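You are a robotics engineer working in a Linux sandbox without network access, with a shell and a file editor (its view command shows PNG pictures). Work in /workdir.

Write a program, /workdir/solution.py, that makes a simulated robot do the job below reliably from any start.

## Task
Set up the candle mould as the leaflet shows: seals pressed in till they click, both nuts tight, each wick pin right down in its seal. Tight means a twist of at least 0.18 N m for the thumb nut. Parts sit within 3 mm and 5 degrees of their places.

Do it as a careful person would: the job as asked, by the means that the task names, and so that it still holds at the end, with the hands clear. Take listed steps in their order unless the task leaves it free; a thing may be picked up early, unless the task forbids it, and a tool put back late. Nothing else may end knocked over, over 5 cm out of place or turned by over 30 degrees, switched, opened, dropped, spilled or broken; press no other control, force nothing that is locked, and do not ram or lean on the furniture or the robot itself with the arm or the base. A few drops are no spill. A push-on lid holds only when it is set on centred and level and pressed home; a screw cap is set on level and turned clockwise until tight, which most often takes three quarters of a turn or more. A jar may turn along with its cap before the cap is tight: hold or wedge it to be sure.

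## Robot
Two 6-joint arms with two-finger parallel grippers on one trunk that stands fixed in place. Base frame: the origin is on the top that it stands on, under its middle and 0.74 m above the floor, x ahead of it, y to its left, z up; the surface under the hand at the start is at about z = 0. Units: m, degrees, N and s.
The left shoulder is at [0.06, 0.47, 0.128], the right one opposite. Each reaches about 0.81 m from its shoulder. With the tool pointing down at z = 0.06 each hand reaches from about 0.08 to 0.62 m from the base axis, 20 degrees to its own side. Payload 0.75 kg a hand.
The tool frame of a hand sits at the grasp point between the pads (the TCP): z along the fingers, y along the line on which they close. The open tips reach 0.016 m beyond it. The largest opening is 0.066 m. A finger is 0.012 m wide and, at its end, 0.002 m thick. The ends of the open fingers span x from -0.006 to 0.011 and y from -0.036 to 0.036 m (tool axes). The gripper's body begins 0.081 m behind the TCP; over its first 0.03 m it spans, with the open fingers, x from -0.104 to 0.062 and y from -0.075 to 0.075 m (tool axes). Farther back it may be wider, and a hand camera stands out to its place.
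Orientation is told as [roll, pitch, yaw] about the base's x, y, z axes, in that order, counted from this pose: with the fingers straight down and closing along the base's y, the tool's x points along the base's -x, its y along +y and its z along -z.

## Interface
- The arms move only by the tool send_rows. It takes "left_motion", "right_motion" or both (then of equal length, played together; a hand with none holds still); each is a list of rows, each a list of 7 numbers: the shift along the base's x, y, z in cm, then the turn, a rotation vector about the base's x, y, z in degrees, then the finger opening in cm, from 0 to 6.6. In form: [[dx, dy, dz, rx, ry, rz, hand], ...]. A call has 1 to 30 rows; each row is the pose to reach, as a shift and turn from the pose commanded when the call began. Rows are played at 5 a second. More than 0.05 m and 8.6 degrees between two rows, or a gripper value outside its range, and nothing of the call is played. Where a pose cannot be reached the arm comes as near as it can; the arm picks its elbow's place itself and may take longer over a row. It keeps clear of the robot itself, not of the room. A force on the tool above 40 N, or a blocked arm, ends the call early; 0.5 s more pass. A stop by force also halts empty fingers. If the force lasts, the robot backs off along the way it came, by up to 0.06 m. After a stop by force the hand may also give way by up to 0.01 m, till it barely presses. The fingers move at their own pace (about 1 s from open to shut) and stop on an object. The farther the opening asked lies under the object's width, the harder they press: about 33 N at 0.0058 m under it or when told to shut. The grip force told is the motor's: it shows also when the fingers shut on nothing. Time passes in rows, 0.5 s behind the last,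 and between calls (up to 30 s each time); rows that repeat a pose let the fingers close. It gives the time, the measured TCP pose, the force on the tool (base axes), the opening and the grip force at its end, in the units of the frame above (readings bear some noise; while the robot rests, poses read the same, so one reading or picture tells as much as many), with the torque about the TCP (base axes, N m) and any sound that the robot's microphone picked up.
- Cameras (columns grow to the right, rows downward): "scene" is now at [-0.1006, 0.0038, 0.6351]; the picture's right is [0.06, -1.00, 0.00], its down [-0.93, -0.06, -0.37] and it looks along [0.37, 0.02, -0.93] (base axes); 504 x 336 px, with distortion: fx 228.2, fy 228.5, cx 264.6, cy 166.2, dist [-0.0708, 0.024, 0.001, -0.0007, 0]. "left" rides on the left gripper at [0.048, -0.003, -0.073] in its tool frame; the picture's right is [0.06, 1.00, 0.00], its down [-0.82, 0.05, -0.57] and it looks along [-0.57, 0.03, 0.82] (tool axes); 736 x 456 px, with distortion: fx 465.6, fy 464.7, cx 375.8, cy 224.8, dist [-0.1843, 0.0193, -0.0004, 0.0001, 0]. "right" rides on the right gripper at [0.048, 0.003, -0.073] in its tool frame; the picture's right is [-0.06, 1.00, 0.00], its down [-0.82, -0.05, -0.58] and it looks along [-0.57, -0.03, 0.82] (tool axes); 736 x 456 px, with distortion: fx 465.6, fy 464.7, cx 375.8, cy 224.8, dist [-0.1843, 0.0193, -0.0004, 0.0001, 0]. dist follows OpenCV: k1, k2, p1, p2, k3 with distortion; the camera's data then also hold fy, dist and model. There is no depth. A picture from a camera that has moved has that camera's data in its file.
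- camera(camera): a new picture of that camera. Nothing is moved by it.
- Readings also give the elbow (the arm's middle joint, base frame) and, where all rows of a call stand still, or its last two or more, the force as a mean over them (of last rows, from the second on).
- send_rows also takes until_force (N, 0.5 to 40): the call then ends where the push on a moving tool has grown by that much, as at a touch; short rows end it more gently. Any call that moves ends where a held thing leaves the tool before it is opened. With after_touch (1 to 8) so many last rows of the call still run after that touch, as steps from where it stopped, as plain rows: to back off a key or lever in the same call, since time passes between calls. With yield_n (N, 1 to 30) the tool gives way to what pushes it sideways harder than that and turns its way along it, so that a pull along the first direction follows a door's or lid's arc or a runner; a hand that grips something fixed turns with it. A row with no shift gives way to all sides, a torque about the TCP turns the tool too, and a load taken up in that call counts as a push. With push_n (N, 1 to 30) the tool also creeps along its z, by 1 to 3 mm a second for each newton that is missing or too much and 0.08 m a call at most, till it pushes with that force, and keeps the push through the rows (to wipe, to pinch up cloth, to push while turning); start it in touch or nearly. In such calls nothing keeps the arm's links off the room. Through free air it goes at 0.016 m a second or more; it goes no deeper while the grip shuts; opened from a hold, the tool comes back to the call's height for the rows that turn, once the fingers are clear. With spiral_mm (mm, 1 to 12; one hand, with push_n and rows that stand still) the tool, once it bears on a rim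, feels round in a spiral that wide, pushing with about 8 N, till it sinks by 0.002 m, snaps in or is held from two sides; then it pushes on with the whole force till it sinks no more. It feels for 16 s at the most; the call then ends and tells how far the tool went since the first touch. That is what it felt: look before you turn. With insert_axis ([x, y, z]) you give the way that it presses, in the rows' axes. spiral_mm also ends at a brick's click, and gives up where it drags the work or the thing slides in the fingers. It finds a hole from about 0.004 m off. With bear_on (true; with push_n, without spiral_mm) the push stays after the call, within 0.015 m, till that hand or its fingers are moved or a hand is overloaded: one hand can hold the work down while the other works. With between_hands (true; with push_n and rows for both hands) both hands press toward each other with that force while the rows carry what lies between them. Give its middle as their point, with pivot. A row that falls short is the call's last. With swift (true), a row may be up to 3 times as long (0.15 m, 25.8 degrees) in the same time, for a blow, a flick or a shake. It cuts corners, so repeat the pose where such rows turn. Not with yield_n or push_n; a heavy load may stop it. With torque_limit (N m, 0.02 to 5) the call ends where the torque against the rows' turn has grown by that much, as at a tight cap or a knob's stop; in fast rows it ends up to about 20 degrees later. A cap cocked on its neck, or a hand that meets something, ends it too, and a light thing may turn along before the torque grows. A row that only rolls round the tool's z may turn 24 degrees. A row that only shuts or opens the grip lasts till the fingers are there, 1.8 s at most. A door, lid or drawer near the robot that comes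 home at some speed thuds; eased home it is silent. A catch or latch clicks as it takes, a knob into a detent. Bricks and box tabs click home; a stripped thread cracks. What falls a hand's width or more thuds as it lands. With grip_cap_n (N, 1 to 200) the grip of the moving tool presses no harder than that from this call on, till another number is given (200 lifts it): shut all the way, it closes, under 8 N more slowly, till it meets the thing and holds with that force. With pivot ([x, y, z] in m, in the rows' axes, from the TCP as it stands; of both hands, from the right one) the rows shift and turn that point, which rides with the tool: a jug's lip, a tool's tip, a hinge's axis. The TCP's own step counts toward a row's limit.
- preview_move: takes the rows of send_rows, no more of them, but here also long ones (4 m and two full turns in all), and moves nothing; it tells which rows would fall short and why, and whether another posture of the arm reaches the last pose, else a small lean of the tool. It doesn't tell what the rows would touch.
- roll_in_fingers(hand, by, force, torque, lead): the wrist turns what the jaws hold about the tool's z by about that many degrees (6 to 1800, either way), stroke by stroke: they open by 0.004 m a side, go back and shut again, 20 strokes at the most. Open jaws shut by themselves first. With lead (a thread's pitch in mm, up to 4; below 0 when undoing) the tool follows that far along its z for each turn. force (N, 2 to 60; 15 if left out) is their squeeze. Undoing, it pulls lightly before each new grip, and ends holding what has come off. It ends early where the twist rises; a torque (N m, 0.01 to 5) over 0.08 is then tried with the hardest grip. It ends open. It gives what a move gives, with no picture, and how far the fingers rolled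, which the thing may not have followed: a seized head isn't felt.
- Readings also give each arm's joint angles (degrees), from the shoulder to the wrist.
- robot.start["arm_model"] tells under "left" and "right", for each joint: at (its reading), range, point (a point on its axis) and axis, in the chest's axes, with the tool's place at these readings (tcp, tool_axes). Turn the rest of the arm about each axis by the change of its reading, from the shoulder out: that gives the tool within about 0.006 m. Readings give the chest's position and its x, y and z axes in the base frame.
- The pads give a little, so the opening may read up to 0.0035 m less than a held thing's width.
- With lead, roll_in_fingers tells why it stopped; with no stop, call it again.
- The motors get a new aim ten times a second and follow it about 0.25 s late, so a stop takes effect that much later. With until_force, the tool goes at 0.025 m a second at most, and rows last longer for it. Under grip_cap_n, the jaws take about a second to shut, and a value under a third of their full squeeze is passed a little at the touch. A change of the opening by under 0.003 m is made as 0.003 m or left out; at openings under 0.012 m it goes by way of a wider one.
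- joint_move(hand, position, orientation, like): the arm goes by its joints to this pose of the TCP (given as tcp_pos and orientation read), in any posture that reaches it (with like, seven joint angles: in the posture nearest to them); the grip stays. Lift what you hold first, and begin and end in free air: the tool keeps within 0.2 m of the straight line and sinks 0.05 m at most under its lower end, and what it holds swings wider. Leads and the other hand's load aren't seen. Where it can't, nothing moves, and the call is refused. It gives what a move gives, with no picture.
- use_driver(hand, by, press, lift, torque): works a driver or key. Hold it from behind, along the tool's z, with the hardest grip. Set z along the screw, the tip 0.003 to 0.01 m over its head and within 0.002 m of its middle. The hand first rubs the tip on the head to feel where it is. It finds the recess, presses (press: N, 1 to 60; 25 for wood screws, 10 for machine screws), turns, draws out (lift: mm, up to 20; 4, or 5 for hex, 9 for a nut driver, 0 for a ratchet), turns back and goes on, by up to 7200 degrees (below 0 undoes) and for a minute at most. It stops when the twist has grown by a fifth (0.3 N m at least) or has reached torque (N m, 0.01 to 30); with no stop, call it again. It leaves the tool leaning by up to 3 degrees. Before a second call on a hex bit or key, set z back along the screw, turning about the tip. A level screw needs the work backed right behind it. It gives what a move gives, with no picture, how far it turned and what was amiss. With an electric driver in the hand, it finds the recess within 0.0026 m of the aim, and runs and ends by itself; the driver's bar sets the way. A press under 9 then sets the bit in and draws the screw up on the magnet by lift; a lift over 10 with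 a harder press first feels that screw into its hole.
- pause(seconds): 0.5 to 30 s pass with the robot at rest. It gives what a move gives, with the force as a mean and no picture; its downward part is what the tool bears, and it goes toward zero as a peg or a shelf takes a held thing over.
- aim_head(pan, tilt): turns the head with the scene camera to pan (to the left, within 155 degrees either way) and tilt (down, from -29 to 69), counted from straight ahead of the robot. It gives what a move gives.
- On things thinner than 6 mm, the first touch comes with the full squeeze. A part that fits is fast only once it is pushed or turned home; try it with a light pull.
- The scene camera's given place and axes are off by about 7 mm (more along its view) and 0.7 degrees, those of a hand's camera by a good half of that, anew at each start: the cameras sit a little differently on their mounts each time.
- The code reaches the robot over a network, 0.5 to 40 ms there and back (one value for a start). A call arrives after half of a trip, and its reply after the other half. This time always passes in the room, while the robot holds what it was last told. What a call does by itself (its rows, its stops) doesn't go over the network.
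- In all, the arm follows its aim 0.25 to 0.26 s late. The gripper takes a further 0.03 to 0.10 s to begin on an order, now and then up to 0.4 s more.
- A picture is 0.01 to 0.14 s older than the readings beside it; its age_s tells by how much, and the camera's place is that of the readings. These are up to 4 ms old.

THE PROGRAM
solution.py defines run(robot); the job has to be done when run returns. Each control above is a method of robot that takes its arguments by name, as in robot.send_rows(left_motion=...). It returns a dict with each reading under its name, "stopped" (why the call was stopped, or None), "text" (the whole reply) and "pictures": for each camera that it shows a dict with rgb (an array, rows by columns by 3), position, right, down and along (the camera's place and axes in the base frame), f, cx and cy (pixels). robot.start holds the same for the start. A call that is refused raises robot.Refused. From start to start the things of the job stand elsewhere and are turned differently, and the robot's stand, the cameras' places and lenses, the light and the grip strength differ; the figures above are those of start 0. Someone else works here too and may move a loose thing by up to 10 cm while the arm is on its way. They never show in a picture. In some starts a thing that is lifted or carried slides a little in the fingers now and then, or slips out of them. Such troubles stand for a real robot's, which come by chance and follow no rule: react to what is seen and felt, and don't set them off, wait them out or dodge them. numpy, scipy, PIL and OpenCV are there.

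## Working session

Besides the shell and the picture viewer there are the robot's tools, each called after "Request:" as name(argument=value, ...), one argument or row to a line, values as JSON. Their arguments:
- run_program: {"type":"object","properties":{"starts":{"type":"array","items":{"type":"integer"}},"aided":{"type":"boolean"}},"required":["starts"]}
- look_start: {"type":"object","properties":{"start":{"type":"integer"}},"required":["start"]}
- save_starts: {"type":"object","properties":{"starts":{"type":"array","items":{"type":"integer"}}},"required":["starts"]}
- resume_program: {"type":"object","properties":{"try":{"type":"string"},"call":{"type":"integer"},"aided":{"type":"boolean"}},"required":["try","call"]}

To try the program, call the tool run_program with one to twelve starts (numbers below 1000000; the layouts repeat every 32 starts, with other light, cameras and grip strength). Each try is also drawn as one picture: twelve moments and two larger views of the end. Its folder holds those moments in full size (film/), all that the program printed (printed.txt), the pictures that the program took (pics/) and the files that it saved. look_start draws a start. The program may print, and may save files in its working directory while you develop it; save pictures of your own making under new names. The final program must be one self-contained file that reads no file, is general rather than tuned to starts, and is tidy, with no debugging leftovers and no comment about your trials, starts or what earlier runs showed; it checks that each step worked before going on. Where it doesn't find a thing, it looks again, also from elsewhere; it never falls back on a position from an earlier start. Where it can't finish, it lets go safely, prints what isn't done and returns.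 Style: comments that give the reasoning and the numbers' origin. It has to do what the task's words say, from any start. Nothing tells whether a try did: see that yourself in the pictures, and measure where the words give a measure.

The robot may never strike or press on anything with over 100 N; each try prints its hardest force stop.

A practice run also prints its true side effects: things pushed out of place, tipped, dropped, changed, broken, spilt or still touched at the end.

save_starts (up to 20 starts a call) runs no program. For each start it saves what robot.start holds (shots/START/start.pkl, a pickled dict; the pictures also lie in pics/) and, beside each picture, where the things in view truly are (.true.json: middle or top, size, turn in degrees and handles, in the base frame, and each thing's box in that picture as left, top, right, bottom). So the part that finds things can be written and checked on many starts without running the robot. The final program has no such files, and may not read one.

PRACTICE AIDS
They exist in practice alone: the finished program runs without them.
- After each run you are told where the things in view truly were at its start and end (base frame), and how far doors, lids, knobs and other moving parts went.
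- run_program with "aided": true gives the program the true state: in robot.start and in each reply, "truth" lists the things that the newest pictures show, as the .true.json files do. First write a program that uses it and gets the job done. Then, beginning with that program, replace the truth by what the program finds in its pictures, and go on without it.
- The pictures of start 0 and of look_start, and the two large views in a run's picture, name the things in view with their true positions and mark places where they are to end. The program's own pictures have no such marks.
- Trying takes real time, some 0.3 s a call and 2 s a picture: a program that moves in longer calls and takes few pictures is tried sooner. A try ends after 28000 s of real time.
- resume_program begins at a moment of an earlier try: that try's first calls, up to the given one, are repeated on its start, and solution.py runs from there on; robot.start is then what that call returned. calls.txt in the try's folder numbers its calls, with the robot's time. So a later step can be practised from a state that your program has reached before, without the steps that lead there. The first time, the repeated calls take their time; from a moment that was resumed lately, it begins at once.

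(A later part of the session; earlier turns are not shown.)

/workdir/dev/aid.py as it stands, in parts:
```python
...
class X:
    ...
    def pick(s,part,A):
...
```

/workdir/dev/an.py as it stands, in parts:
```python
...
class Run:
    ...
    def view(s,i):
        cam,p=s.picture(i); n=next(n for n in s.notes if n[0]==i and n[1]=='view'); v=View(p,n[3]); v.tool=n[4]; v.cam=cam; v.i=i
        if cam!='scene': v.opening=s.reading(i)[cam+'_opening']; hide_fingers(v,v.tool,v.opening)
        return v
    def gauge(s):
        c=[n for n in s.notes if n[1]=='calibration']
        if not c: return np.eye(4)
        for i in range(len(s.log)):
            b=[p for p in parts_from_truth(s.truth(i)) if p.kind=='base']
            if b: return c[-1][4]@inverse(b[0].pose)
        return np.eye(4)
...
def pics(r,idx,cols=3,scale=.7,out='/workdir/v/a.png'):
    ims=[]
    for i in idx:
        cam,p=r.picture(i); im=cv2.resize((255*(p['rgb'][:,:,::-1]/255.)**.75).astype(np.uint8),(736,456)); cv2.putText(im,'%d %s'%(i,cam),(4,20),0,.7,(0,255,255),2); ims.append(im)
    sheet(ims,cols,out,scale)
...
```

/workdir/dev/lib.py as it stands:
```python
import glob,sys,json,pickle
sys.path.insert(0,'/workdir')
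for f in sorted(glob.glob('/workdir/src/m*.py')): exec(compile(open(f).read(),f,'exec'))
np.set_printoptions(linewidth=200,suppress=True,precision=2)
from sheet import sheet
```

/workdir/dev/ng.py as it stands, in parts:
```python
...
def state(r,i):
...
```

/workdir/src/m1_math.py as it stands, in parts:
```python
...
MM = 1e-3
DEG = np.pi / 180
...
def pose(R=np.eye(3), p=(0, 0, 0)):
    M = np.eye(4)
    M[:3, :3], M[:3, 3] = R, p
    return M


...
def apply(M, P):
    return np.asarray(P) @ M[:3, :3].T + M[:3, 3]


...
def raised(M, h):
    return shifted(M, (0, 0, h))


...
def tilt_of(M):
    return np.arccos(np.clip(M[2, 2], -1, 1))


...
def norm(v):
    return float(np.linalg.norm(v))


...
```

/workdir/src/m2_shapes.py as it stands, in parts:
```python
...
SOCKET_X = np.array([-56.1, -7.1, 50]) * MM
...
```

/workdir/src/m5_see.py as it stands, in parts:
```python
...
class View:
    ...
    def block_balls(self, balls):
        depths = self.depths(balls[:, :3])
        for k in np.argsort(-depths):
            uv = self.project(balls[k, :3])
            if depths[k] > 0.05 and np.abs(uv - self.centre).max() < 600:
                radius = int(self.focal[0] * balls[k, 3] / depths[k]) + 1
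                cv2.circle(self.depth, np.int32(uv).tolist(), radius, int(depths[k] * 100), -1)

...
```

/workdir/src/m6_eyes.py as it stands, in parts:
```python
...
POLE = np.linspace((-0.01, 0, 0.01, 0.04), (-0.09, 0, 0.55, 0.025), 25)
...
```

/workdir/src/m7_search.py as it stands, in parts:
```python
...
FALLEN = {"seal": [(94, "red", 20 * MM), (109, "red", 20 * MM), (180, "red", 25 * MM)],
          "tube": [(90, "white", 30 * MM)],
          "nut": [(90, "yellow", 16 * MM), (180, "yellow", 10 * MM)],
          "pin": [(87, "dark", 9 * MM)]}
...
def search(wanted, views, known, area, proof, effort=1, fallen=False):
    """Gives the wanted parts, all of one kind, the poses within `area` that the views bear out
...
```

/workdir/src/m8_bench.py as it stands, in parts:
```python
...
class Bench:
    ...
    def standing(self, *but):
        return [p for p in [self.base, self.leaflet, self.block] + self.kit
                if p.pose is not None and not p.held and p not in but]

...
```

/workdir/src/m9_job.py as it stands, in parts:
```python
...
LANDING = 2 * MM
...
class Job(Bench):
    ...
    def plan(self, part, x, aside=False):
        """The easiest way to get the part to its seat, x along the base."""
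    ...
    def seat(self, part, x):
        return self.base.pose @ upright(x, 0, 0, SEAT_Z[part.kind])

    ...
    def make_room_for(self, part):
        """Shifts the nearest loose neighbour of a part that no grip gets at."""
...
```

Request:
run_program(
  starts=[100,101,102,103,104,105,106,107,108,109,110,111],
)

```text
start 100: the program ran to its end; ended at 1165 s after 654 calls; force stops 0; side effects: none; picture: runs/039_start100/film.png
truly, at the start (base frame, m): small mould tube middle [0.504, 0.279, 0.038], turned -111.0 degrees; medium mould tube middle [0.265, 0.148, 0.038], turned 65.0 degrees; large mould tube middle [0.317, 0.404, 0.038], turned -49.0 degrees; pouring pan middle [0.262, -0.337, 0.011], turned -86.0 degrees; wick bridge middle [0.345, -0.31, 0.008], turned -90.0 degrees; wick pin middle [0.436, 0.284, 0.072], turned -90.0 degrees; wick pin middle [0.436, 0.24, 0.072], turned -90.0 degrees; wick pin middle [0.436, 0.194, 0.072], turned -90.0 degrees; small seal middle [0.251, 0.233, 0.014], turned 141.0 degrees; medium seal middle [0.064, 0.255, 0.014], turned 152.0 degrees; large seal middle [0.189, 0.057, 0.014], turned -119.0 degrees; thumb nut middle [0.283, -0.186, 0.008], turned 28.0 degrees; thumb nut middle [0.394, -0.404, 0.008], turned 20.0 degrees; mould base middle [0.305, -0.03, 0.076], turned -90.0 degrees; mould leaflet middle [0.525, -0.053, 0.133], turned -88.0 degrees
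truly, at the end (base frame, m): small mould tube middle [0.307, 0.027, 0.069], turned -154.0 degrees; medium mould tube middle [0.307, -0.022, 0.069], turned 32.0 degrees; large mould tube middle [0.305, -0.079, 0.069], turned -157.0 degrees; pouring pan middle [0.306, -0.03, 0.112], turned -91.0 degrees; wick bridge middle [0.307, -0.029, 0.131], turned -91.0 degrees; wick pin middle [0.307, -0.022, 0.092], turned -127.0 degrees; wick pin middle [0.308, 0.027, 0.092], turned -61.0 degrees; wick pin middle [0.306, -0.079, 0.092], turned 127.0 degrees; small seal middle [0.308, 0.026, 0.029], turned -4.0 degrees; medium seal middle [0.307, -0.023, 0.029], turned -5.0 degrees; large seal middle [0.306, -0.08, 0.029], turned -104.0 degrees; thumb nut middle [0.308, 0.068, 0.147], turned 8.0 degrees; thumb nut middle [0.305, -0.128, 0.147], turned 27.0 degrees; grooved post middle [0.255, -0.561, 0.055], turned 90.0 degrees; amber pane middle [0.385, -0.56, 0.044], turned 0.0 degrees; grooved post middle [0.255, -0.607, 0.055], turned 90.0 degrees
bridge: the bridge needs another grip
The mould is set up.
real 2454 cpu 123 calls 655

start 101: the program ran to its end; ended at 697 s after 194 calls; force stops 0; side effects: none; picture: runs/039_start101/film.png
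truly, at the start (base frame, m): small mould tube middle [0.344, 0.274, 0.038], turned -72.0 degrees; medium mould tube middle [0.345, 0.334, 0.038], turned -81.0 degrees; large mould tube middle [0.09, 0.273, 0.038], turned -67.0 degrees; pouring pan middle [0.161, 0.027, 0.011], turned 95.0 degrees; wick bridge middle [0.283, -0.297, 0.008], turned -82.0 degrees; wick pin middle [0.436, 0.284, 0.072], turned -90.0 degrees; wick pin middle [0.436, 0.24, 0.072], turned -90.0 degrees; wick pin middle [0.436, 0.194, 0.072], turned -90.0 degrees; small seal middle [0.258, 0.233, 0.014], turned 84.0 degrees; medium seal middle [0.293, 0.437, 0.014], turned 92.0 degrees; large seal middle [0.302, 0.161, 0.014], turned 30.0 degrees; thumb nut middle [0.41, -0.111, 0.008], turned 52.0 degrees; thumb nut middle [0.416, -0.268, 0.008], turned 37.0 degrees; grooved post middle [0.255, -0.561, 0.055], turned 90.0 degrees; grooved post middle [0.255, -0.607, 0.055], turned 90.0 degrees; amber pane middle [0.385, -0.56, 0.044], turned 0.0 degrees
truly, at the end (base frame, m): small mould tube middle [0.209, 0.139, 0.028], turned -78.0 degrees; medium mould tube middle [0.345, 0.334, 0.038], turned -81.0 degrees; large mould tube middle [0.09, 0.273, 0.038], turned -67.0 degrees; pouring pan middle [0.16, 0.027, 0.011], turned 95.0 degrees; wick bridge middle [0.283, -0.297, 0.008], turned -82.0 degrees; wick pin middle [0.436, 0.284, 0.072], turned -90.0 degrees; wick pin middle [0.436, 0.24, 0.072], turned -90.0 degrees; wick pin middle [0.436, 0.194, 0.072], turned -90.0 degrees; small seal middle [0.305, 0.026, 0.029], turned -3.0 degrees; medium seal middle [0.305, -0.023, 0.029], turned 43.0 degrees; large seal middle [0.305, -0.08, 0.029], turned 20.0 degrees; thumb nut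 middle [0.41, -0.111, 0.008], turned 52.0 degrees; thumb nut middle [0.416, -0.268, 0.008], turned 37.0 degrees; grooved post middle [0.255, -0.561, 0.055], turned 90.0 degrees; amber pane middle [0.385, -0.56, 0.044], turned 0.0 degrees; grooved post middle [0.255, -0.607, 0.055], turned 90.0 degrees
  [155] stopped in row 7 (left hand): the held thing left the tool; the commanded pose is now the measured one
small tube: the left arm was stopped
The small tube has slipped out of the fingers.
Stopped: not found: small tube. Steps not done: tube, pan, bridge, nut, tightening, pin.
real 1345 cpu 373 calls 195

start 102: the program ran to its end; ended at 1227 s after 678 calls; force stops 1, the hardest at 40 N; side effects: none; picture: runs/039_start102/film.png
truly, at the start (base frame, m): small mould tube middle [0.2, 0.126, 0.038], turned -82.0 degrees; medium mould tube middle [0.361, 0.348, 0.038], turned 1.0 degrees; large mould tube middle [0.289, 0.305, 0.038], turned -176.0 degrees; pouring pan middle [0.428, -0.055, 0.011], turned 96.0 degrees; wick bridge middle [0.275, -0.308, 0.008], turned -89.0 degrees; wick pin middle [0.436, 0.284, 0.072], turned -90.0 degrees; wick pin middle [0.436, 0.24, 0.072], turned -90.0 degrees; wick pin middle [0.436, 0.194, 0.072], turned -90.0 degrees; small seal middle [0.168, 0.193, 0.014], turned 128.0 degrees; medium seal middle [0.218, 0.397, 0.014], turned 105.0 degrees; large seal middle [0.353, 0.165, 0.014], turned -53.0 degrees; thumb nut middle [0.35, -0.275, 0.008], turned -27.0 degrees; thumb nut middle [0.412, -0.276, 0.008], turned 171.0 degrees; mould base middle [0.305, -0.03, 0.076], turned -90.0 degrees; mould leaflet middle [0.595, -0.023, 0.133], turned -92.0 degrees
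truly, at the end (base frame, m): small mould tube middle [0.305, 0.026, 0.069], turned -101.0 degrees; medium mould tube middle [0.305, -0.023, 0.069], turned -71.0 degrees; large mould tube middle [0.305, -0.08, 0.069], turned -161.0 degrees; pouring pan middle [0.305, -0.031, 0.112], turned -90.0 degrees; wick bridge middle [0.305, -0.031, 0.131], turned -90.0 degrees; wick pin middle [0.305, -0.081, 0.093], turned -117.0 degrees; wick pin middle [0.305, 0.025, 0.092], turned -36.0 degrees; wick pin middle [0.305, -0.024, 0.092], turned 121.0 degrees; small seal middle [0.305, 0.026, 0.029], turned 147.0 degrees; medium seal middle [0.305, -0.023, 0.029], turned -171.0 degrees; large seal middle [0.305, -0.08, 0.029], turned -122.0 degrees; thumb nut middle [0.305, -0.128, 0.147], turned -40.0 degrees; thumb nut middle [0.305, 0.068, 0.147], turned 41.0 degrees; grooved post middle [0.255, -0.561, 0.055], turned 90.0 degrees; amber pane middle [0.385, -0.56, 0.044], turned 0.0 degrees; grooved post middle [0.255, -0.607, 0.055], turned 90.0 degrees
  [127] stopped in row 10 (left hand): the force on the tool passed its limit at 40 N (the readings are from after the stop); the commanded pose is now the me
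large tube: the large tube was not where it had been seen
The mould is set up.
real 2616 cpu 150 calls 679

start 103: the program ran to its end; ended at 1158 s after 648 calls; force stops 0; side effects: none; picture: runs/039_start103/film.png
truly, at the start (base frame, m): small mould tube middle [0.506, 0.466, 0.038], turned 69.0 degrees; medium mould tube middle [0.429, 0.025, 0.038], turned 149.0 degrees; large mould tube middle [0.507, 0.36, 0.038], turned -22.0 degrees; pouring pan middle [0.234, -0.18, 0.011], turned 105.0 degrees; wick bridge middle [0.336, -0.195, 0.008], turned -94.0 degrees; wick pin middle [0.436, 0.384, 0.072], turned -90.0 degrees; wick pin middle [0.436, 0.34, 0.072], turned -90.0 degrees; wick pin middle [0.436, 0.294, 0.072], turned -90.0 degrees; small seal middle [0.341, 0.337, 0.014], turned 38.0 degrees; medium seal middle [0.282, 0.416, 0.014], turned -59.0 degrees; large seal middle [0.169, 0.082, 0.014], turned 7.0 degrees; thumb nut middle [0.442, -0.035, 0.008], turned -1.0 degrees; thumb nut middle [0.4, -0.102, 0.008], turned -12.0 degrees; grooved post middle [0.255, -0.461, 0.055], turned 90.0 degrees; grooved post middle [0.255, -0.507, 0.055], turned 90.0 degrees; grooved post middle [0.255, -0.553, 0.055], turned 90.0 degrees
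truly, at the end (base frame, m): small mould tube middle [0.304, 0.126, 0.069], turned 1.0 degrees; medium mould tube middle [0.304, 0.077, 0.069], turned 107.0 degrees; large mould tube middle [0.303, 0.02, 0.069], turned -106.0 degrees; pouring pan middle [0.304, 0.07, 0.112], turned -90.0 degrees; wick bridge middle [0.303, 0.069, 0.131], turned -90.0 degrees; wick pin middle [0.304, 0.076, 0.092], turned -66.0 degrees; wick pin middle [0.304, 0.126, 0.092], turned -79.0 degrees; wick pin middle [0.303, 0.019, 0.093], turned 57.0 degrees; small seal middle [0.304, 0.126, 0.029], turned 57.0 degrees; medium seal middle [0.304, 0.077, 0.029], turned -105.0 degrees; large seal middle [0.304, 0.02, 0.029], turned 21.0 degrees; thumb nut middle [0.304, 0.168, 0.147], turned -78.0 degrees; thumb nut middle [0.304, -0.028, 0.147], turned -4.0 degrees; grooved post middle [0.255, -0.461, 0.055], turned 90.0 degrees; grooved post middle [0.255, -0.507, 0.055], turned 90.0 degrees; grooved post middle [0.255, -0.553, 0.055], turned 90.0 degrees
nut: the nut is not on the axis of the hand's roll
The mould is set up.
real 2475 cpu 143 calls 649

start 104: the program ran to its end; ended at 1188 s after 666 calls; force stops 0; side effects: none; picture: runs/039_start104/film.png
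truly, at the start (base frame, m): small mould tube middle [0.478, -0.013, 0.038], turned -168.0 degrees; medium mould tube middle [0.274, 0.401, 0.038], turned 38.0 degrees; large mould tube middle [0.54, 0.3, 0.038], turned -135.0 degrees; pouring pan middle [0.084, -0.168, 0.011], turned -133.0 degrees; wick bridge middle [0.24, -0.321, 0.008], turned -90.0 degrees; wick pin middle [0.436, 0.285, 0.072], turned -90.0 degrees; wick pin middle [0.436, 0.24, 0.072], turned -90.0 degrees; wick pin middle [0.436, 0.195, 0.072], turned -90.0 degrees; small seal middle [0.269, 0.255, 0.014], turned 31.0 degrees; medium seal middle [0.342, 0.202, 0.014], turned 54.0 degrees; large seal middle [0.409, 0.095, 0.014], turned 46.0 degrees; thumb nut middle [0.422, -0.11, 0.008], turned -93.0 degrees; thumb nut middle [0.363, -0.215, 0.008], turned 51.0 degrees; mould base middle [0.305, -0.03, 0.076], turned -90.0 degrees; mould leaflet middle [0.628, -0.087, 0.133], turned -89.0 degrees
truly, at the end (base frame, m): small mould tube middle [0.304, 0.026, 0.069], turned -151.0 degrees; medium mould tube middle [0.304, -0.023, 0.069], turned 12.0 degrees; large mould tube middle [0.303, -0.08, 0.069], turned 164.0 degrees; pouring pan middle [0.303, -0.031, 0.112], turned -91.0 degrees; wick bridge middle [0.304, -0.031, 0.131], turned -91.0 degrees; wick pin middle [0.303, -0.08, 0.092], turned -102.0 degrees; wick pin middle [0.304, -0.024, 0.092], turned -108.0 degrees; wick pin middle [0.304, 0.025, 0.092], turned -45.0 degrees; small seal middle [0.305, 0.026, 0.029], turned 115.0 degrees; medium seal middle [0.304, -0.023, 0.029], turned 35.0 degrees; large seal middle [0.303, -0.08, 0.029], turned 19.0 degrees; thumb nut middle [0.305, 0.068, 0.147], turned 124.0 degrees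; thumb nut middle [0.303, -0.128, 0.147], turned -3.0 degrees; grooved post middle [0.255, -0.561, 0.055], turned 90.0 degrees; amber pane middle [0.385, -0.56, 0.044], turned 0.0 degrees; grooved post middle [0.255, -0.607, 0.055], turned 90.0 degrees
The mould is set up.
real 2517 cpu 127 calls 667

start 105: the program ran to its end; ended at 1418 s after 704 calls; force stops 0; side effects: none; picture: runs/039_start105/film.png
truly, at the start (base frame, m): small mould tube middle [0.361, 0.402, 0.038], turned 154.0 degrees; medium mould tube middle [0.414, 0.01, 0.038], turned 60.0 degrees; large mould tube middle [0.396, 0.092, 0.038], turned -173.0 degrees; pouring pan middle [0.13, -0.04, 0.011], turned 106.0 degrees; wick bridge middle [0.243, -0.259, 0.008], turned -92.0 degrees; wick pin middle [0.436, 0.334, 0.072], turned -90.0 degrees; wick pin middle [0.436, 0.29, 0.072], turned -90.0 degrees; wick pin middle [0.436, 0.244, 0.072], turned -90.0 degrees; small seal middle [0.247, 0.307, 0.014], turned 87.0 degrees; medium seal middle [0.161, 0.356, 0.014], turned 176.0 degrees; large seal middle [0.299, 0.188, 0.014], turned 154.0 degrees; thumb nut middle [0.421, -0.072, 0.008], turned -150.0 degrees; thumb nut middle [0.408, -0.201, 0.008], turned -150.0 degrees; grooved post middle [0.255, -0.511, 0.055], turned 90.0 degrees; grooved post middle [0.255, -0.557, 0.055], turned 90.0 degrees; amber pane middle [0.385, -0.51, 0.044], turned 0.0 degrees
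truly, at the end (base frame, m): small mould tube middle [0.305, 0.076, 0.069], turned 94.0 degrees; medium mould tube middle [0.305, 0.027, 0.069], turned 74.0 degrees; large mould tube middle [0.305, -0.03, 0.069], turned 164.0 degrees; pouring pan middle [0.305, 0.021, 0.112], turned -90.0 degrees; wick bridge middle [0.305, 0.021, 0.131], turned -90.0 degrees; wick pin middle [0.304, -0.03, 0.093], turned -115.0 degrees; wick pin middle [0.305, 0.028, 0.092], turned 31.0 degrees; wick pin middle [0.304, 0.076, 0.092], turned -59.0 degrees; small seal middle [0.305, 0.076, 0.029], turned 27.0 degrees; medium seal middle [0.305, 0.027, 0.029], turned 105.0 degrees; large seal middle [0.305, -0.03, 0.029], turned -160.0 degrees; thumb nut middle [0.304, 0.118, 0.147], turned 2.0 degrees; thumb nut middle [0.305, -0.078, 0.147], turned -159.0 degrees; grooved post middle [0.255, -0.511, 0.055], turned 90.0 degrees; grooved post middle [0.255, -0.557, 0.055], turned 90.0 degrees; amber pane middle [0.385, -0.51, 0.044], turned 0.0 degrees
pin: the pin sticks
The mould is set up.
real 2976 cpu 283 calls 705

start 106: the program ran to its end; ended at 1524 s after 765 calls; force stops 0; side effects: none; picture: runs/039_start106/film.png
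truly, at the start (base frame, m): small mould tube middle [0.325, 0.203, 0.038], turned 152.0 degrees; medium mould tube middle [0.538, 0.23, 0.038], turned 60.0 degrees; large mould tube middle [0.389, 0.343, 0.038], turned 44.0 degrees; pouring pan middle [0.1, -0.214, 0.011], turned 111.0 degrees; wick bridge middle [0.355, -0.297, 0.008], turned -82.0 degrees; wick pin middle [0.436, 0.284, 0.072], turned -90.0 degrees; wick pin middle [0.436, 0.24, 0.072], turned -90.0 degrees; wick pin middle [0.436, 0.194, 0.072], turned -90.0 degrees; small seal middle [0.13, 0.213, 0.014], turned 91.0 degrees; medium seal middle [0.17, 0.321, 0.014], turned 173.0 degrees; large seal middle [0.108, -0.026, 0.014], turned -67.0 degrees; thumb nut middle [0.453, -0.209, 0.008], turned -176.0 degrees; thumb nut middle [0.426, -0.304, 0.008], turned 68.0 degrees; mould base middle [0.305, -0.03, 0.076], turned -90.0 degrees; mould leaflet middle [0.59, -0.07, 0.133], turned -90.0 degrees
truly, at the end (base frame, m): small mould tube middle [0.305, 0.026, 0.069], turned 103.0 degrees; medium mould tube middle [0.305, -0.023, 0.069], turned 1.0 degrees; large mould tube middle [0.305, -0.08, 0.069], turned -23.0 degrees; pouring pan middle [0.305, -0.03, 0.112], turned -90.0 degrees; wick bridge middle [0.305, -0.03, 0.131], turned -90.0 degrees; wick pin middle [0.304, -0.08, 0.093], turned -102.0 degrees; wick pin middle [0.304, -0.023, 0.092], turned -121.0 degrees; wick pin middle [0.305, 0.025, 0.092], turned -37.0 degrees; small seal middle [0.305, 0.026, 0.029], turned 11.0 degrees; medium seal middle [0.305, -0.023, 0.029], turned -82.0 degrees; large seal middle [0.305, -0.08, 0.029], turned 33.0 degrees; thumb nut middle [0.305, -0.128, 0.147], turned 158.0 degrees;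 thumb nut middle [0.305, 0.068, 0.147], turned 163.0 degrees; grooved post middle [0.255, -0.561, 0.055], turned 90.0 degrees; amber pane middle [0.385, -0.56, 0.044], turned 0.0 degrees; grooved post middle [0.255, -0.607, 0.055], turned 90.0 degrees
  [245] stopped in row 7 (right hand): the held thing left the tool; the commanded pose is now the measured one
pan: the right arm was stopped
The pan has slipped out of the fingers.
pan: no grip gets the pan to its seat
nut: the nut was not where it had been seen
The mould is set up.
real 3110 cpu 318 calls 766

start 107: the program ran to its end; ended at 1202 s after 656 calls; force stops 0; side effects: none; picture: runs/039_start107/film.png
truly, at the start (base frame, m): small mould tube middle [0.323, 0.315, 0.038], turned -93.0 degrees; medium mould tube middle [0.521, 0.295, 0.038], turned 152.0 degrees; large mould tube middle [0.442, 0.008, 0.038], turned 150.0 degrees; pouring pan middle [0.146, -0.211, 0.011], turned 106.0 degrees; wick bridge middle [0.333, -0.331, 0.008], turned -106.0 degrees; wick pin middle [0.436, 0.285, 0.072], turned -90.0 degrees; wick pin middle [0.436, 0.24, 0.072], turned -90.0 degrees; wick pin middle [0.436, 0.195, 0.072], turned -90.0 degrees; small seal middle [0.123, 0.124, 0.014], turned -140.0 degrees; medium seal middle [0.198, 0.402, 0.014], turned 155.0 degrees; large seal middle [0.271, 0.198, 0.014], turned 19.0 degrees; thumb nut middle [0.385, -0.119, 0.008], turned 6.0 degrees; thumb nut middle [0.463, -0.232, 0.008], turned 44.0 degrees; mould base middle [0.305, -0.03, 0.076], turned -90.0 degrees; mould leaflet middle [0.618, -0.03, 0.133], turned -90.0 degrees
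truly, at the end (base frame, m): small mould tube middle [0.304, 0.026, 0.069], turned -153.0 degrees; medium mould tube middle [0.304, -0.023, 0.069], turned 79.0 degrees; large mould tube middle [0.304, -0.08, 0.069], turned 119.0 degrees; pouring pan middle [0.304, -0.031, 0.112], turned -90.0 degrees; wick bridge middle [0.304, -0.03, 0.131], turned -90.0 degrees; wick pin middle [0.304, -0.08, 0.092], turned -114.0 degrees; wick pin middle [0.304, 0.025, 0.092], turned -60.0 degrees; wick pin middle [0.304, -0.023, 0.092], turned -10.0 degrees; small seal middle [0.304, 0.026, 0.029], turned 176.0 degrees; medium seal middle [0.304, -0.023, 0.029], turned -128.0 degrees; large seal middle [0.304, -0.08, 0.029], turned 19.0 degrees; thumb nut middle [0.304, 0.068, 0.147], turned -49.0 degrees; thumb nut middle [0.304, -0.128, 0.147], turned 28.0 degrees; grooved post middle [0.255, -0.561, 0.055], turned 90.0 degrees; amber pane middle [0.385, -0.56, 0.044], turned 0.0 degrees; grooved post middle [0.255, -0.607, 0.055], turned 90.0 degrees
The mould is set up.
real 2592 cpu 173 calls 657

start 108: the program ran to its end; ended at 1190 s after 670 calls; force stops 0; side effects: none; picture: runs/039_start108/film.png
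truly, at the start (base frame, m): small mould tube middle [0.152, 0.257, 0.038], turned 94.0 degrees; medium mould tube middle [0.219, 0.308, 0.038], turned -25.0 degrees; large mould tube middle [0.539, 0.387, 0.038], turned 29.0 degrees; pouring pan middle [0.424, -0.014, 0.011], turned -81.0 degrees; wick bridge middle [0.386, -0.294, 0.008], turned -97.0 degrees; wick pin middle [0.436, 0.285, 0.072], turned -90.0 degrees; wick pin middle [0.436, 0.24, 0.072], turned -90.0 degrees; wick pin middle [0.436, 0.195, 0.072], turned -90.0 degrees; small seal middle [0.175, 0.171, 0.014], turned 71.0 degrees; medium seal middle [0.443, 0.378, 0.014], turned 157.0 degrees; large seal middle [0.356, 0.164, 0.014], turned -80.0 degrees; thumb nut middle [0.331, -0.224, 0.008], turned -95.0 degrees; thumb nut middle [0.537, -0.264, 0.008], turned -35.0 degrees; mould base middle [0.305, -0.03, 0.076], turned -90.0 degrees; mould leaflet middle [0.597, 0.044, 0.133], turned -86.0 degrees
truly, at the end (base frame, m): small mould tube middle [0.305, 0.027, 0.069], turned 82.0 degrees; medium mould tube middle [0.305, -0.022, 0.069], turned -116.0 degrees; large mould tube middle [0.305, -0.08, 0.069], turned -37.0 degrees; pouring pan middle [0.304, -0.03, 0.112], turned -90.0 degrees; wick bridge middle [0.305, -0.03, 0.131], turned -90.0 degrees; wick pin middle [0.305, -0.023, 0.092], turned -120.0 degrees; wick pin middle [0.304, -0.08, 0.092], turned 118.0 degrees; wick pin middle [0.305, 0.025, 0.093], turned -37.0 degrees; small seal middle [0.305, 0.026, 0.029], turned -3.0 degrees; medium seal middle [0.305, -0.023, 0.029], turned 74.0 degrees; large seal middle [0.305, -0.08, 0.029], turned -129.0 degrees; thumb nut middle [0.305, -0.128, 0.147], turned -148.0 degrees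; thumb nut middle [0.305, 0.068, 0.147], turned 139.0 degrees; grooved post middle [0.255, -0.561, 0.055], turned 90.0 degrees; amber pane middle [0.385, -0.56, 0.044], turned 0.0 degrees; grooved post middle [0.255, -0.607, 0.055], turned 90.0 degrees
medium seal: the medium seal was not where it had been seen
The mould is set up.
real 2551 cpu 131 calls 671

start 109: the program ran to its end; ended at 1339 s after 682 calls; force stops 0; side effects: none; picture: runs/039_start109/film.png
truly, at the start (base frame, m): small mould tube middle [0.152, 0.054, 0.038], turned -121.0 degrees; medium mould tube middle [0.21, 0.119, 0.038], turned -154.0 degrees; large mould tube middle [0.114, 0.238, 0.038], turned -69.0 degrees; pouring pan middle [0.111, -0.202, 0.011], turned 120.0 degrees; wick bridge middle [0.319, -0.309, 0.008], turned -114.0 degrees; wick pin middle [0.436, 0.285, 0.072], turned -90.0 degrees; wick pin middle [0.436, 0.24, 0.072], turned -90.0 degrees; wick pin middle [0.436, 0.195, 0.072], turned -90.0 degrees; small seal middle [0.405, 0.099, 0.014], turned -86.0 degrees; medium seal middle [0.368, 0.306, 0.014], turned 61.0 degrees; large seal middle [0.361, 0.162, 0.014], turned 81.0 degrees; thumb nut middle [0.395, -0.027, 0.008], turned -110.0 degrees; thumb nut middle [0.414, -0.17, 0.008], turned -169.0 degrees; mould base middle [0.305, -0.03, 0.076], turned -90.0 degrees; mould leaflet middle [0.589, 0.052, 0.133], turned -91.0 degrees
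truly, at the end (base frame, m): small mould tube middle [0.306, 0.027, 0.069], turned 143.0 degrees; medium mould tube middle [0.305, -0.023, 0.069], turned -179.0 degrees; large mould tube middle [0.305, -0.08, 0.069], turned -9.0 degrees; pouring pan middle [0.305, -0.03, 0.112], turned -91.0 degrees; wick bridge middle [0.305, -0.03, 0.131], turned -91.0 degrees; wick pin middle [0.306, 0.026, 0.092], turned -60.0 degrees; wick pin middle [0.304, -0.08, 0.092], turned 144.0 degrees; wick pin middle [0.305, -0.023, 0.092], turned 125.0 degrees; small seal middle [0.306, 0.026, 0.029], turned 61.0 degrees; medium seal middle [0.306, -0.023, 0.029], turned -21.0 degrees; large seal middle [0.305, -0.08, 0.029], turned 20.0 degrees; thumb nut middle [0.307, 0.068, 0.147], turned 126.0 degrees; thumb nut middle [0.304, -0.128, 0.147], turned 179.0 degrees; grooved post middle [0.255, -0.561, 0.055], turned 90.0 degrees; amber pane middle [0.385, -0.56, 0.044], turned 0.0 degrees; grooved post middle [0.255, -0.607, 0.055], turned 90.0 degrees
The mould is set up.
real 2890 cpu 196 calls 683

start 110: the program ran to its end; ended at 1143 s after 652 calls; force stops 0; side effects: none; picture: runs/039_start110/film.png
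truly, at the start (base frame, m): small mould tube middle [0.204, -0.107, 0.038], turned 2.0 degrees; medium mould tube middle [0.267, 0.461, 0.038], turned -166.0 degrees; large mould tube middle [0.102, 0.169, 0.038], turned -142.0 degrees; pouring pan middle [0.248, -0.289, 0.011], turned -109.0 degrees; wick bridge middle [0.378, -0.166, 0.008], turned -89.0 degrees; wick pin middle [0.436, 0.334, 0.072], turned -90.0 degrees; wick pin middle [0.436, 0.29, 0.072], turned -90.0 degrees; wick pin middle [0.436, 0.244, 0.072], turned -90.0 degrees; small seal middle [0.263, 0.239, 0.014], turned -118.0 degrees; medium seal middle [0.345, 0.316, 0.014], turned -91.0 degrees; large seal middle [0.196, 0.104, 0.014], turned -77.0 degrees; thumb nut middle [0.403, 0.0, 0.008], turned 155.0 degrees; thumb nut middle [0.364, -0.336, 0.008], turned 34.0 degrees; mould base middle [0.305, 0.02, 0.076], turned -90.0 degrees; mould leaflet middle [0.589, 0.048, 0.133], turned -86.0 degrees; grooved post middle [0.255, -0.511, 0.055], turned 90.0 degrees
truly, at the end (base frame, m): small mould tube middle [0.304, 0.076, 0.069], turned -4.0 degrees; medium mould tube middle [0.305, 0.027, 0.069], turned 126.0 degrees; large mould tube middle [0.305, -0.03, 0.069], turned -107.0 degrees; pouring pan middle [0.305, 0.02, 0.112], turned -89.0 degrees; wick bridge middle [0.304, 0.02, 0.131], turned -89.0 degrees; wick pin middle [0.305, -0.031, 0.093], turned -114.0 degrees; wick pin middle [0.304, 0.026, 0.093], turned -128.0 degrees; wick pin middle [0.304, 0.076, 0.092], turned -60.0 degrees; small seal middle [0.304, 0.076, 0.029], turned -116.0 degrees; medium seal middle [0.305, 0.027, 0.029], turned -24.0 degrees; large seal middle [0.305, -0.03, 0.029], turned -69.0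 degrees; thumb nut middle [0.303, 0.118, 0.147], turned -7.0 degrees; thumb nut middle [0.306, -0.078, 0.147], turned 14.0 degrees; grooved post middle [0.255, -0.511, 0.055], turned 90.0 degrees; grooved post middle [0.255, -0.557, 0.055], turned 90.0 degrees; amber pane middle [0.385, -0.51, 0.044], turned 0.0 degrees
nut: the fingers did not close on the nut
The mould is set up.
real 2464 cpu 131 calls 653

start 111: the program ran to its end; ended at 1274 s after 672 calls; force stops 0; side effects: none; picture: runs/039_start111/film.png
truly, at the start (base frame, m): small mould tube middle [0.363, 0.126, 0.038], turned -55.0 degrees; medium mould tube middle [0.118, 0.048, 0.038], turned 136.0 degrees; large mould tube middle [0.422, -0.032, 0.038], turned -67.0 degrees; pouring pan middle [0.131, -0.137, 0.011], turned -66.0 degrees; wick bridge middle [0.254, -0.342, 0.008], turned -102.0 degrees; wick pin middle [0.436, 0.285, 0.072], turned -90.0 degrees; wick pin middle [0.436, 0.24, 0.072], turned -90.0 degrees; wick pin middle [0.436, 0.195, 0.072], turned -90.0 degrees; small seal middle [0.236, 0.206, 0.014], turned 10.0 degrees; medium seal middle [0.315, 0.22, 0.014], turned -8.0 degrees; large seal middle [0.443, 0.089, 0.014], turned 64.0 degrees; thumb nut middle [0.351, -0.218, 0.008], turned -93.0 degrees; thumb nut middle [0.375, -0.293, 0.008], turned -34.0 degrees; mould base middle [0.305, -0.03, 0.076], turned -90.0 degrees; mould leaflet middle [0.612, 0.05, 0.133], turned -91.0 degrees
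truly, at the end (base frame, m): small mould tube middle [0.305, 0.026, 0.069], turned -152.0 degrees; medium mould tube middle [0.305, -0.023, 0.069], turned 64.0 degrees; large mould tube middle [0.304, -0.08, 0.069], turned -37.0 degrees; pouring pan middle [0.304, -0.031, 0.112], turned -90.0 degrees; wick bridge middle [0.305, -0.031, 0.131], turned -90.0 degrees; wick pin middle [0.305, -0.081, 0.092], turned -103.0 degrees; wick pin middle [0.305, 0.026, 0.092], turned -61.0 degrees; wick pin middle [0.305, -0.024, 0.092], turned 130.0 degrees; small seal middle [0.305, 0.026, 0.029], turned -31.0 degrees; medium seal middle [0.305, -0.023, 0.029], turned -26.0 degrees; large seal middle [0.305, -0.08, 0.029], turned 81.0 degrees; thumb nut middle [0.304, -0.128, 0.147], turned -157.0 degrees; thumb nut middle [0.305, 0.068, 0.147], turned 103.0 degrees; grooved post middle [0.255, -0.561, 0.055], turned 90.0 degrees; grooved post middle [0.255, -0.607, 0.055], turned 90.0 degrees; amber pane middle [0.385, -0.56, 0.044], turned 0.0 degrees
The mould is set up.
real 2823 cpu 180 calls 673
```

```bash
cd /workdir/dev; python3 - <<'EOF'
from an import *
for s in range(100,112):
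    r=Run(f'039_start{s}'); L=[n for n in r.notes if n[1]=='level']
    print(s,[np.round(n[3],2).tolist() for n in L][-2:])
EOF
python3 an.py 039_start101 140 200 settle | cut -c1-220; python3 an.py 039_start102 115 140 | cut -c1-220
```

```text
100 [[0.25, 0.24], [0.32, 0.3]]
101 []
102 [[0.25, 0.26], [0.31, 0.31]]
103 [[0.25, 0.25], [0.3, 0.32]]
104 [[0.24, 0.24], [0.3, 0.3]]
105 [[0.25, 0.25], [0.31, 0.3]]
106 [[0.27, 0.24], [0.3, 0.31]]
107 [[0.24, 0.25], [0.32, 0.31]]
108 [[0.25, 0.27], [0.34, 0.3]]
109 [[0.24, 0.26], [0.34, 0.3]]
110 [[0.24, 0.25], [0.3, 0.31]]
111 [[0.26, 0.26], [0.31, 0.31]]
143 379s mould (-0.2 -0.2 -0.1|-0.0 0.0 0.0) sup 0.79 n 225
143 379s seated large seal sup 0.94 n 53 (0.2 -0.1 -0.1|-0.0 -0.0 0.0)
== 146 384s plan small tube cost 0.3 True left -20 [0.3  0.03 0.03]
149 390s measure small tube flip 0 sup 0.91 n 75 moved (0.2 -0.1 0.3|0.0 0.0 -0.0) no truth
153 397s grip small tube short 1.6 F 33
155 402s trouble the left arm was stopped
162 413s find missing ['small tube'] hints [[0.36, -0.24, 0.04], [0.47, 0.06, 0.04], [0.47, -0.04, 0.04], [0.46, -0.18, 0.04], [0.5, 0.1, 0.04], [0.48, 0.31, 0.04], [0.24, 0.5, 0.04], [0.48, 0.26, 0.04], [0.48, -0.12, 0.
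165 423s find missing ['small tube'] hints [[0.47, 0.06, 0.04], [0.47, -0.04, 0.04], [0.5, 0.1, 0.04], [0.48, 0.2, 0.04], [0.48, 0.31, 0.04], [0.24, 0.5, 0.04], [0.48, 0.26, 0.04], [-0.01, -0.4, 0.04]]
169 440s find missing ['small tube'] hints [[0.48, 0.2, 0.04], [0.63, 0.47, 0.04], [0.48, 0.31, 0.04], [0.24, 0.5, 0.04], [0.48, 0.26, 0.04], [-0.02, 0.41, 0.04], [0.24, -0.12, 0.04], [-0.01, -0.4, 0.04], [0.37, 0.38, 0.
171 449s find missing ['small tube'] hints [[0.63, 0.47, 0.04], [0.24, 0.5, 0.04], [-0.02, 0.41, 0.04], [0.24, -0.12, 0.04], [-0.01, -0.4, 0.04], [-0.04, -0.48, 0.04], [0.37, 0.37, 0.02], [0.37, 0.37, 0.02], [0.22, -0.49
173 463s find missing ['small tube'] hints [[0.24, 0.5, 0.04], [-0.02, 0.41, 0.04], [0.24, -0.12, 0.04], [-0.01, -0.4, 0.04], [-0.04, -0.48, 0.04], [0.28, -0.57, 0.04], [0.22, -0.49, 0.04]]
175 482s find missing ['small tube'] hints [[-0.02, 0.41, 0.04], [0.24, -0.12, 0.04], [0.38, 0.37, 0.02], [0.37, 0.37, 0.02], [-0.01, -0.4, 0.04], [-0.04, -0.48, 0.04], [0.63, -0.37, 0.04], [0.28, -0.57, 0.04], [0.22, -0
175 482s find missing ['small tube'] hints [[-0.02, 0.41, 0.04], [0.24, -0.12, 0.04], [0.38, 0.37, 0.02], [0.37, 0.37, 0.02], [-0.01, -0.4, 0.04], [-0.04, -0.48, 0.04], [0.63, -0.37, 0.04], [0.28, -0.57, 0.04], [0.22, -0
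178 519s find missing ['small tube'] hints [[-0.02, 0.41, 0.04], [0.38, 0.37, 0.02], [0.37, 0.37, 0.02], [-0.01, -0.4, 0.04], [-0.04, -0.48, 0.04], [0.63, -0.37, 0.04], [0.28, -0.57, 0.04], [0.22, -0.49, 0.04]]
181 544s find missing ['small tube'] hints [[-0.02, 0.41, 0.04], [-0.01, -0.4, 0.04], [-0.04, -0.48, 0.04], [0.63, -0.37, 0.04], [0.28, -0.57, 0.04], [0.22, -0.49, 0.04]]
181 544s find missing ['small tube'] hints [[-0.02, 0.41, 0.04], [-0.01, -0.4, 0.04], [-0.04, -0.48, 0.04], [0.63, -0.37, 0.04], [0.28, -0.57, 0.04], [0.22, -0.49, 0.04]]
181 544s find missing ['small tube'] hints [[-0.02, 0.41, 0.04], [-0.01, -0.4, 0.04], [-0.04, -0.48, 0.04], [0.63, -0.37, 0.04], [0.28, -0.57, 0.04], [0.22, -0.49, 0.04]]
185 583s find missing ['small tube'] hints [[-0.02, 0.41, 0.04], [-0.01, -0.4, 0.04], [-0.04, -0.48, 0.04], [0.28, -0.57, 0.04], [0.22, -0.49, 0.04]]
187 607s find missing ['small tube'] hints [[-0.02, 0.41, 0.04], [-0.01, -0.4, 0.04], [-0.04, -0.48, 0.04]]
190 637s find missing ['small tube'] hints [[-0.07, 0.08, 0.02], [-0.07, 0.08, 0.02], [-0.07, 0.08, 0.02], [-0.07, 0.07, 0.02], [-0.02, 0.41, 0.04], [-0.01, -0.4, 0.04], [-0.04, -0.48, 0.04], [-0.05, 0.06, 0.02], [0.03, 
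193 670s find missing ['small tube'] hints [[-0.02, 0.41, 0.04], [-0.07, -0.12, 0.02], [-0.01, -0.4, 0.04], [-0.07, -0.12, 0.02], [-0.04, -0.48, 0.04], [-0.07, 0.07, 0.02], [0.03, -0.02, 0.02], [0.02, -0.02, 0.02], [-0.0
117 276s settle 3 (0.3 1.1 0.1|0.3 0.2 0.1)
118 277s grip large seal short 5.8 F 30
122 286s grasp sup 0.73 n 88 (-0.8 -1.5 -0.0|-0.1 0.7 0.2) no truth
122 286s grasp sup 0.71 n 89 (-0.8 -1.5 -0.1|-0.1 1.1 0.2) no truth
122 286s local sup 0.93 n 32 (0.0 1.1 -0.7|0.0 -0.0 -0.1)
124 289s settle 1 (-0.1 0.3 -0.7|0.1 -0.4 -0.4)
125 291s stage 0 (-0.2 -0.2 1.5|-0.5 0.1 -0.1) [-4.3, 7.3, 9.8] 
126 294s stage -16 (-0.1 -0.2 1.2|-0.3 0.2 -0.0) [3.7, -7.2, 23.8] 
127 296s stage -24 (0.2 -0.6 0.3|-0.4 0.1 0.1) [-3.1, 7.0, -1.2] snap
134 309s mould (0.4 -0.4 -0.1|-0.0 0.0 -0.0) sup 0.76 n 199
134 309s seated large seal sup 0.94 n 52 (0.3 -0.1 -0.3|-0.0 0.0 0.0)
== 137 314s plan small tube cost 0.1 True left -10 [0.3  0.03 0.03]
139 318s measure small tube flip 0 sup 0.84 n 75 moved (-0.6 -0.3 -0.5|0.0 -0.0 -0.0) no truth
```

View /workdir/runs/039_start101/film.png

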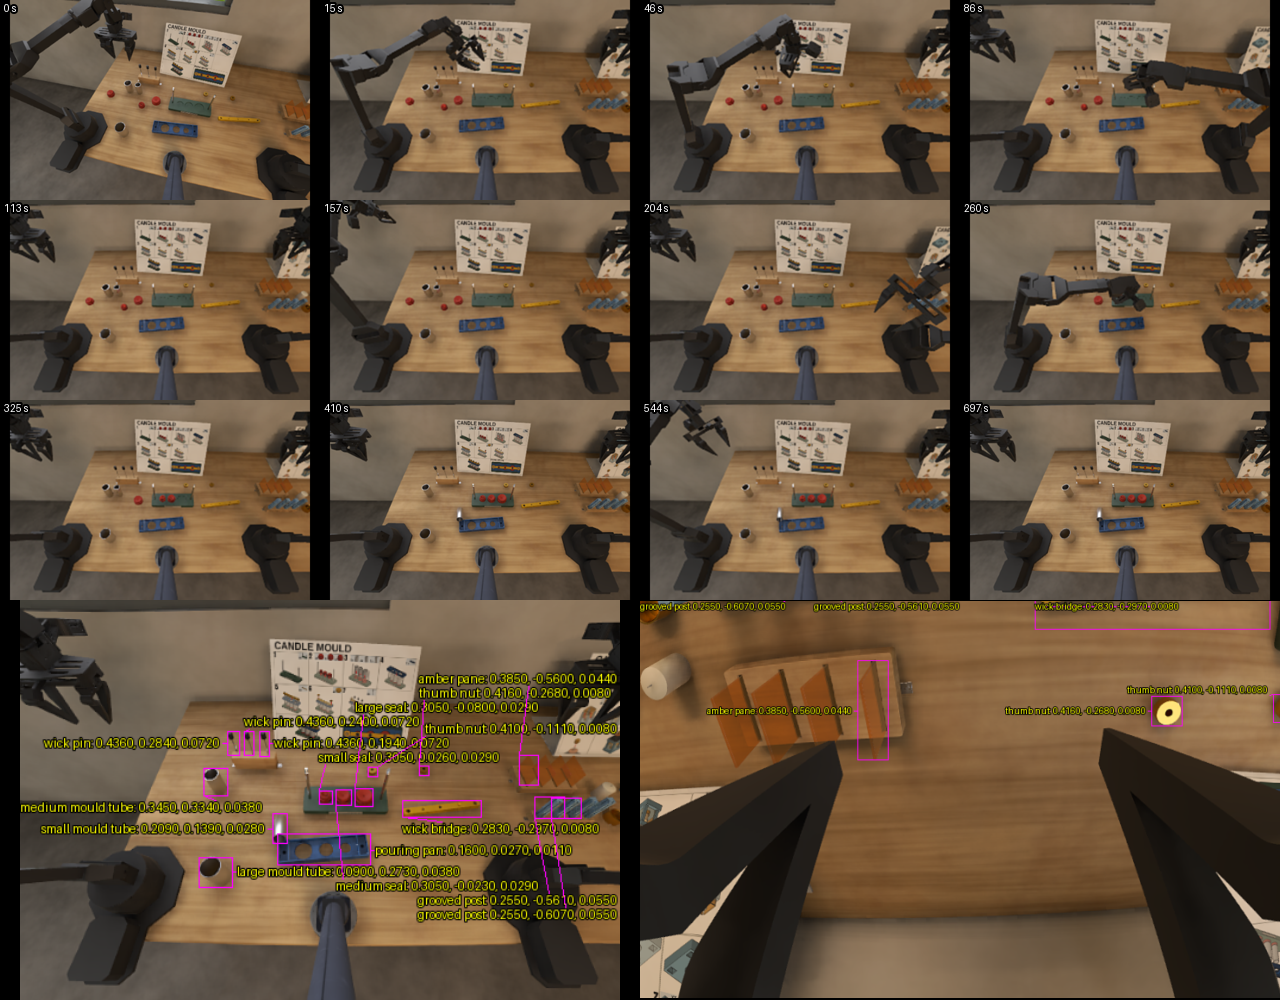

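```bash
cd /workdir/dev; cat ft.py | head -40; python3 - <<'EOF'
from ng import *
r=Run('039_start101')
idx=[n[0] for n in r.notes if n[1]=='view' and n[0]>155]
print(idx)
pics(r,idx[:4],2,.8)
EOF
```

```text
from dr import *
import time
def known_at(r,G,i,but):
    K={}
    f=[n for n in r.notes if n[1]=='find' and not n[2]][0]
    P=[Part(*(KEY[name] if name in KEY else (name,None)),at=at) for name,at in f[4]]
    pins=np.array([p.pose[:2,3] for p in P if p.kind=='pin']); al=np.linalg.svd(pins-pins.mean(0))[2][0]
    out=[p for p in P if p.kind in('base','leaflet','pan')]+[Part('block',at=upright(*pins.mean(0),np.arctan2(al[1],al[0])))]
    seen=[]
    for j in i:
        for t in r.truth(j):
            if t['name'] in NAMES and NAMES[t['name']][0] not in('base','pan') and norm(np.array(t['centre'])-but)>.012 and all(norm(np.array(t['centre'])-s)>.012 for s in seen):
                p=Part(*NAMES[t['name']]); p.pose=G@pose(about_z(t['yaw']*DEG)@about_y(t['tilt']*DEG),t['centre'])@pose(p=-p.height/2*UP); out.append(p); seen.append(np.array(t['centre']))
    return out
if __name__=='__main__':
  for r,G,name,t,V in drops():
    kind=KEY[name][0]
    if kind not in sys.argv[1].split(',') or len(V)<3 and t['tilt']>10: continue
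    c=apply(G,t['centre']); known=known_at(r,G,V[:3],np.array(t['centre']))
    if kind=='pin': known=[p for p in known if p.kind!='block']
    views=[r.view(i) for i in V[:3]]; views[0].slack=7*MM
    for v in views[:1]: v.block_balls(POLE)
    if t['tilt']<10: continue
    part=Part(*KEY[name]); area=(np.abs(TABLE[...,0]-.305)<.36)&(np.abs(TABLE[...,1]+.03)<.53)
    offers=[]; import lib; search.__globals__['NOTE']=lambda *a: offers.append(a)
    t0=time.time(); hints=search([part],views[:2],known,area,.5,1,True); t1=time.time()
    line='%s %s t%d z%d: '%(r.dir[-2:],name,t['tilt'],t['centre'][2]*1000)
    line+=' '.join('[%.2f w%.1f t%.0f e%.0f%s]'%(o[3],o[4],tilt_of(o[5])/DEG,norm(apply(o[5],(0,0,part.height/2))-c)/MM,'' if o[6] else ' X') for o in offers[:3])
    far=[o for o in offers if o[6] and norm(apply(o[5],(0,0,part.height/2))-c)>.03 and o[4]>.5]
    line+=' false %.2f'%(far[0][3] if far else 0)+' %.1fs'%(t1-t0)
    if part.pose is not None:
        spot=upright(*apply(part.pose,part.mark)[:2]); res=[]
        for st,*_ in stances_of(part,True):
            b=max((appraise(part,at,[views[2]],known) for at in headings(part,spot,st)),key=lambda o:o[0]); res.append('t%.0f %.2f e%.1f'%(tilt_of(st)/DEG,b[0],norm(apply(b[2],(0,0,part.height/2))-c)/MM))
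        ray=views[2].pose[:3,3]-c; line+='  || slant %.0f '%(np.arccos(ray[2]/norm(ray))/DEG)+'; '.join(res)
    print(line,flush=True)
[160, 162, 165, 169, 171, 173, 175, 178, 181, 185, 187, 190, 193]
```

View /workdir/v/a.png

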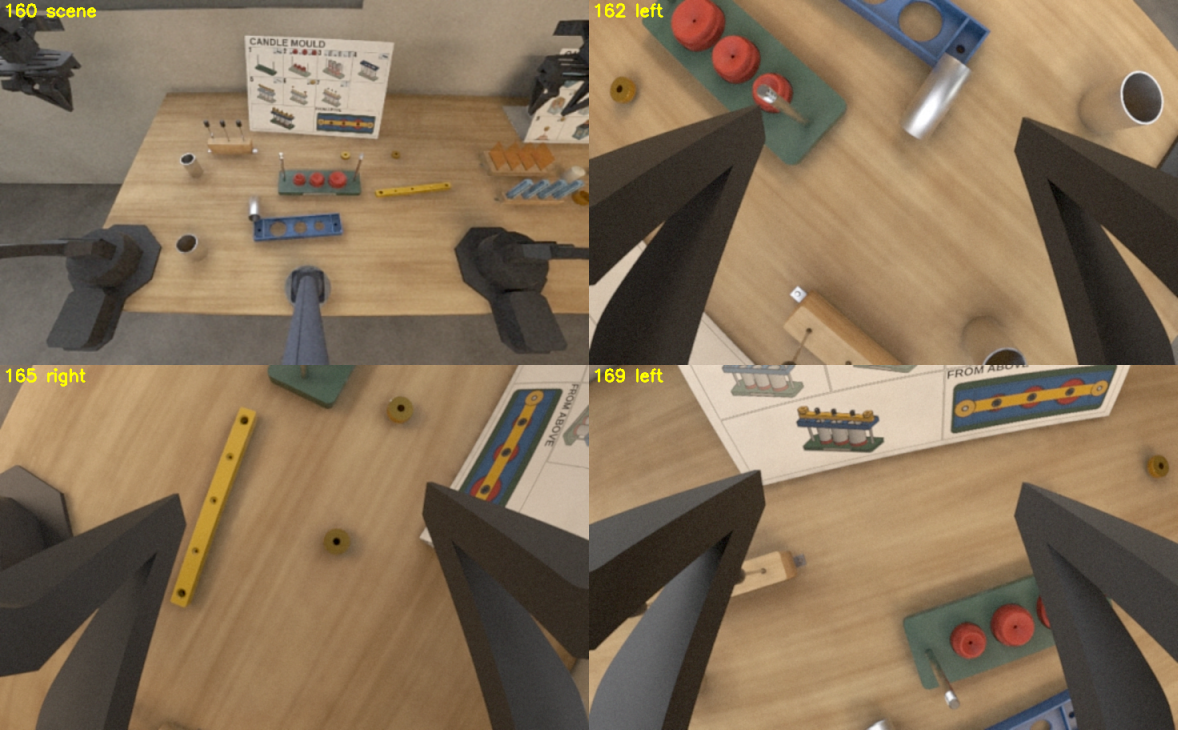

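```bash
cd /workdir/dev; cat > pt.py <<'EOF'
from ng import *
r=Run('039_start101'); G=r.gauge()
c=np.array([.209,.139,.028])
print([ (round(n[4],2),round(n[5],2),round(tilt_of(n[6])/DEG),n[7],apply(n[6],(0,0,.0375)).round(3)) for n in r.notes if n[1]=='offer' and n[0]==162 and norm(apply(n[6],(0,0,.0375))-c)<.03][:4])
job,j=state(r,150)
for p in job.kit:
    if p.kind=='seal': p.placed=True; p.pose=job.seat(p,SOCKET_X[p.size])
part=job.kit[3]; part.pose=None
views=[r.view(i) for i in (160,162)]; views[0].slack=7*MM; views[0].block_balls(POLE)
FALLEN['tube']=eval(sys.argv[1])
offers=[]; search.__globals__['NOTE']=lambda *a: offers.append(a)
search([part],views,job.standing(),job.area,.5,1,True)
for o in offers[:6]: print('%.2f w%.1f t%.0f'%(o[3],o[4],tilt_of(o[5])/DEG),apply(o[5],(0,0,.0375))*1000,o[6])
if part.pose is not None:
    def take(p,pick): print('   take',p.name,pick.arm.hand,pick.grip.lean); job.cur=p
    def put(place): job.cur.pose=raised(place.part_pose,-LANDING); print('   put',job.cur.pose[:3,3])
    job.take,job.put_down=take,put
    for k in range(4):
        try:
            p=job.plan(part,SOCKET_X[0]); print('   plan',p.place.arm.hand,p.place.grip.lean,p.cost,p.final,tilt_of(p.pick.tool)/DEG)
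            if p.final: break
            part.pose=raised(p.place.part_pose,-LANDING)
        except NoGrip: job.make_room_for(part)
EOF
python3 pt.py '[(90,"white",.03),(70,"white",.04)]'
```

```text
[(np.float64(0.41), np.float64(1.19), 90, False, array([0.21, 0.14, 0.02])), (np.float64(0.39), np.float64(1.2), 90, False, array([0.21, 0.14, 0.02])), (np.float64(0.36), np.float64(1.19), 90, False, array([0.21, 0.14, 0.02])), (np.float64(0.35), np.float64(1.19), 90, False, array([0.21, 0.14, 0.02]))]
0.86 w0.2 t0 [ 358.7 -239.5   37.5] True
0.70 w1.3 t70 [206.99 138.44  27.86] True
0.66 w0.2 t90 [ 499.76 -183.43   16.  ] False
0.65 w0.2 t90 [ 500.01 -183.64   16.  ] False
0.64 w0.2 t0 [472.34  58.4   37.5 ] True
0.64 w0.2 t90 [ 499.78 -183.47   16.  ] False
   plan left -60 5.560312368912289 False 169.99999989709283
   plan left -10 0.05851921868410204 True 169.99999999999997
```

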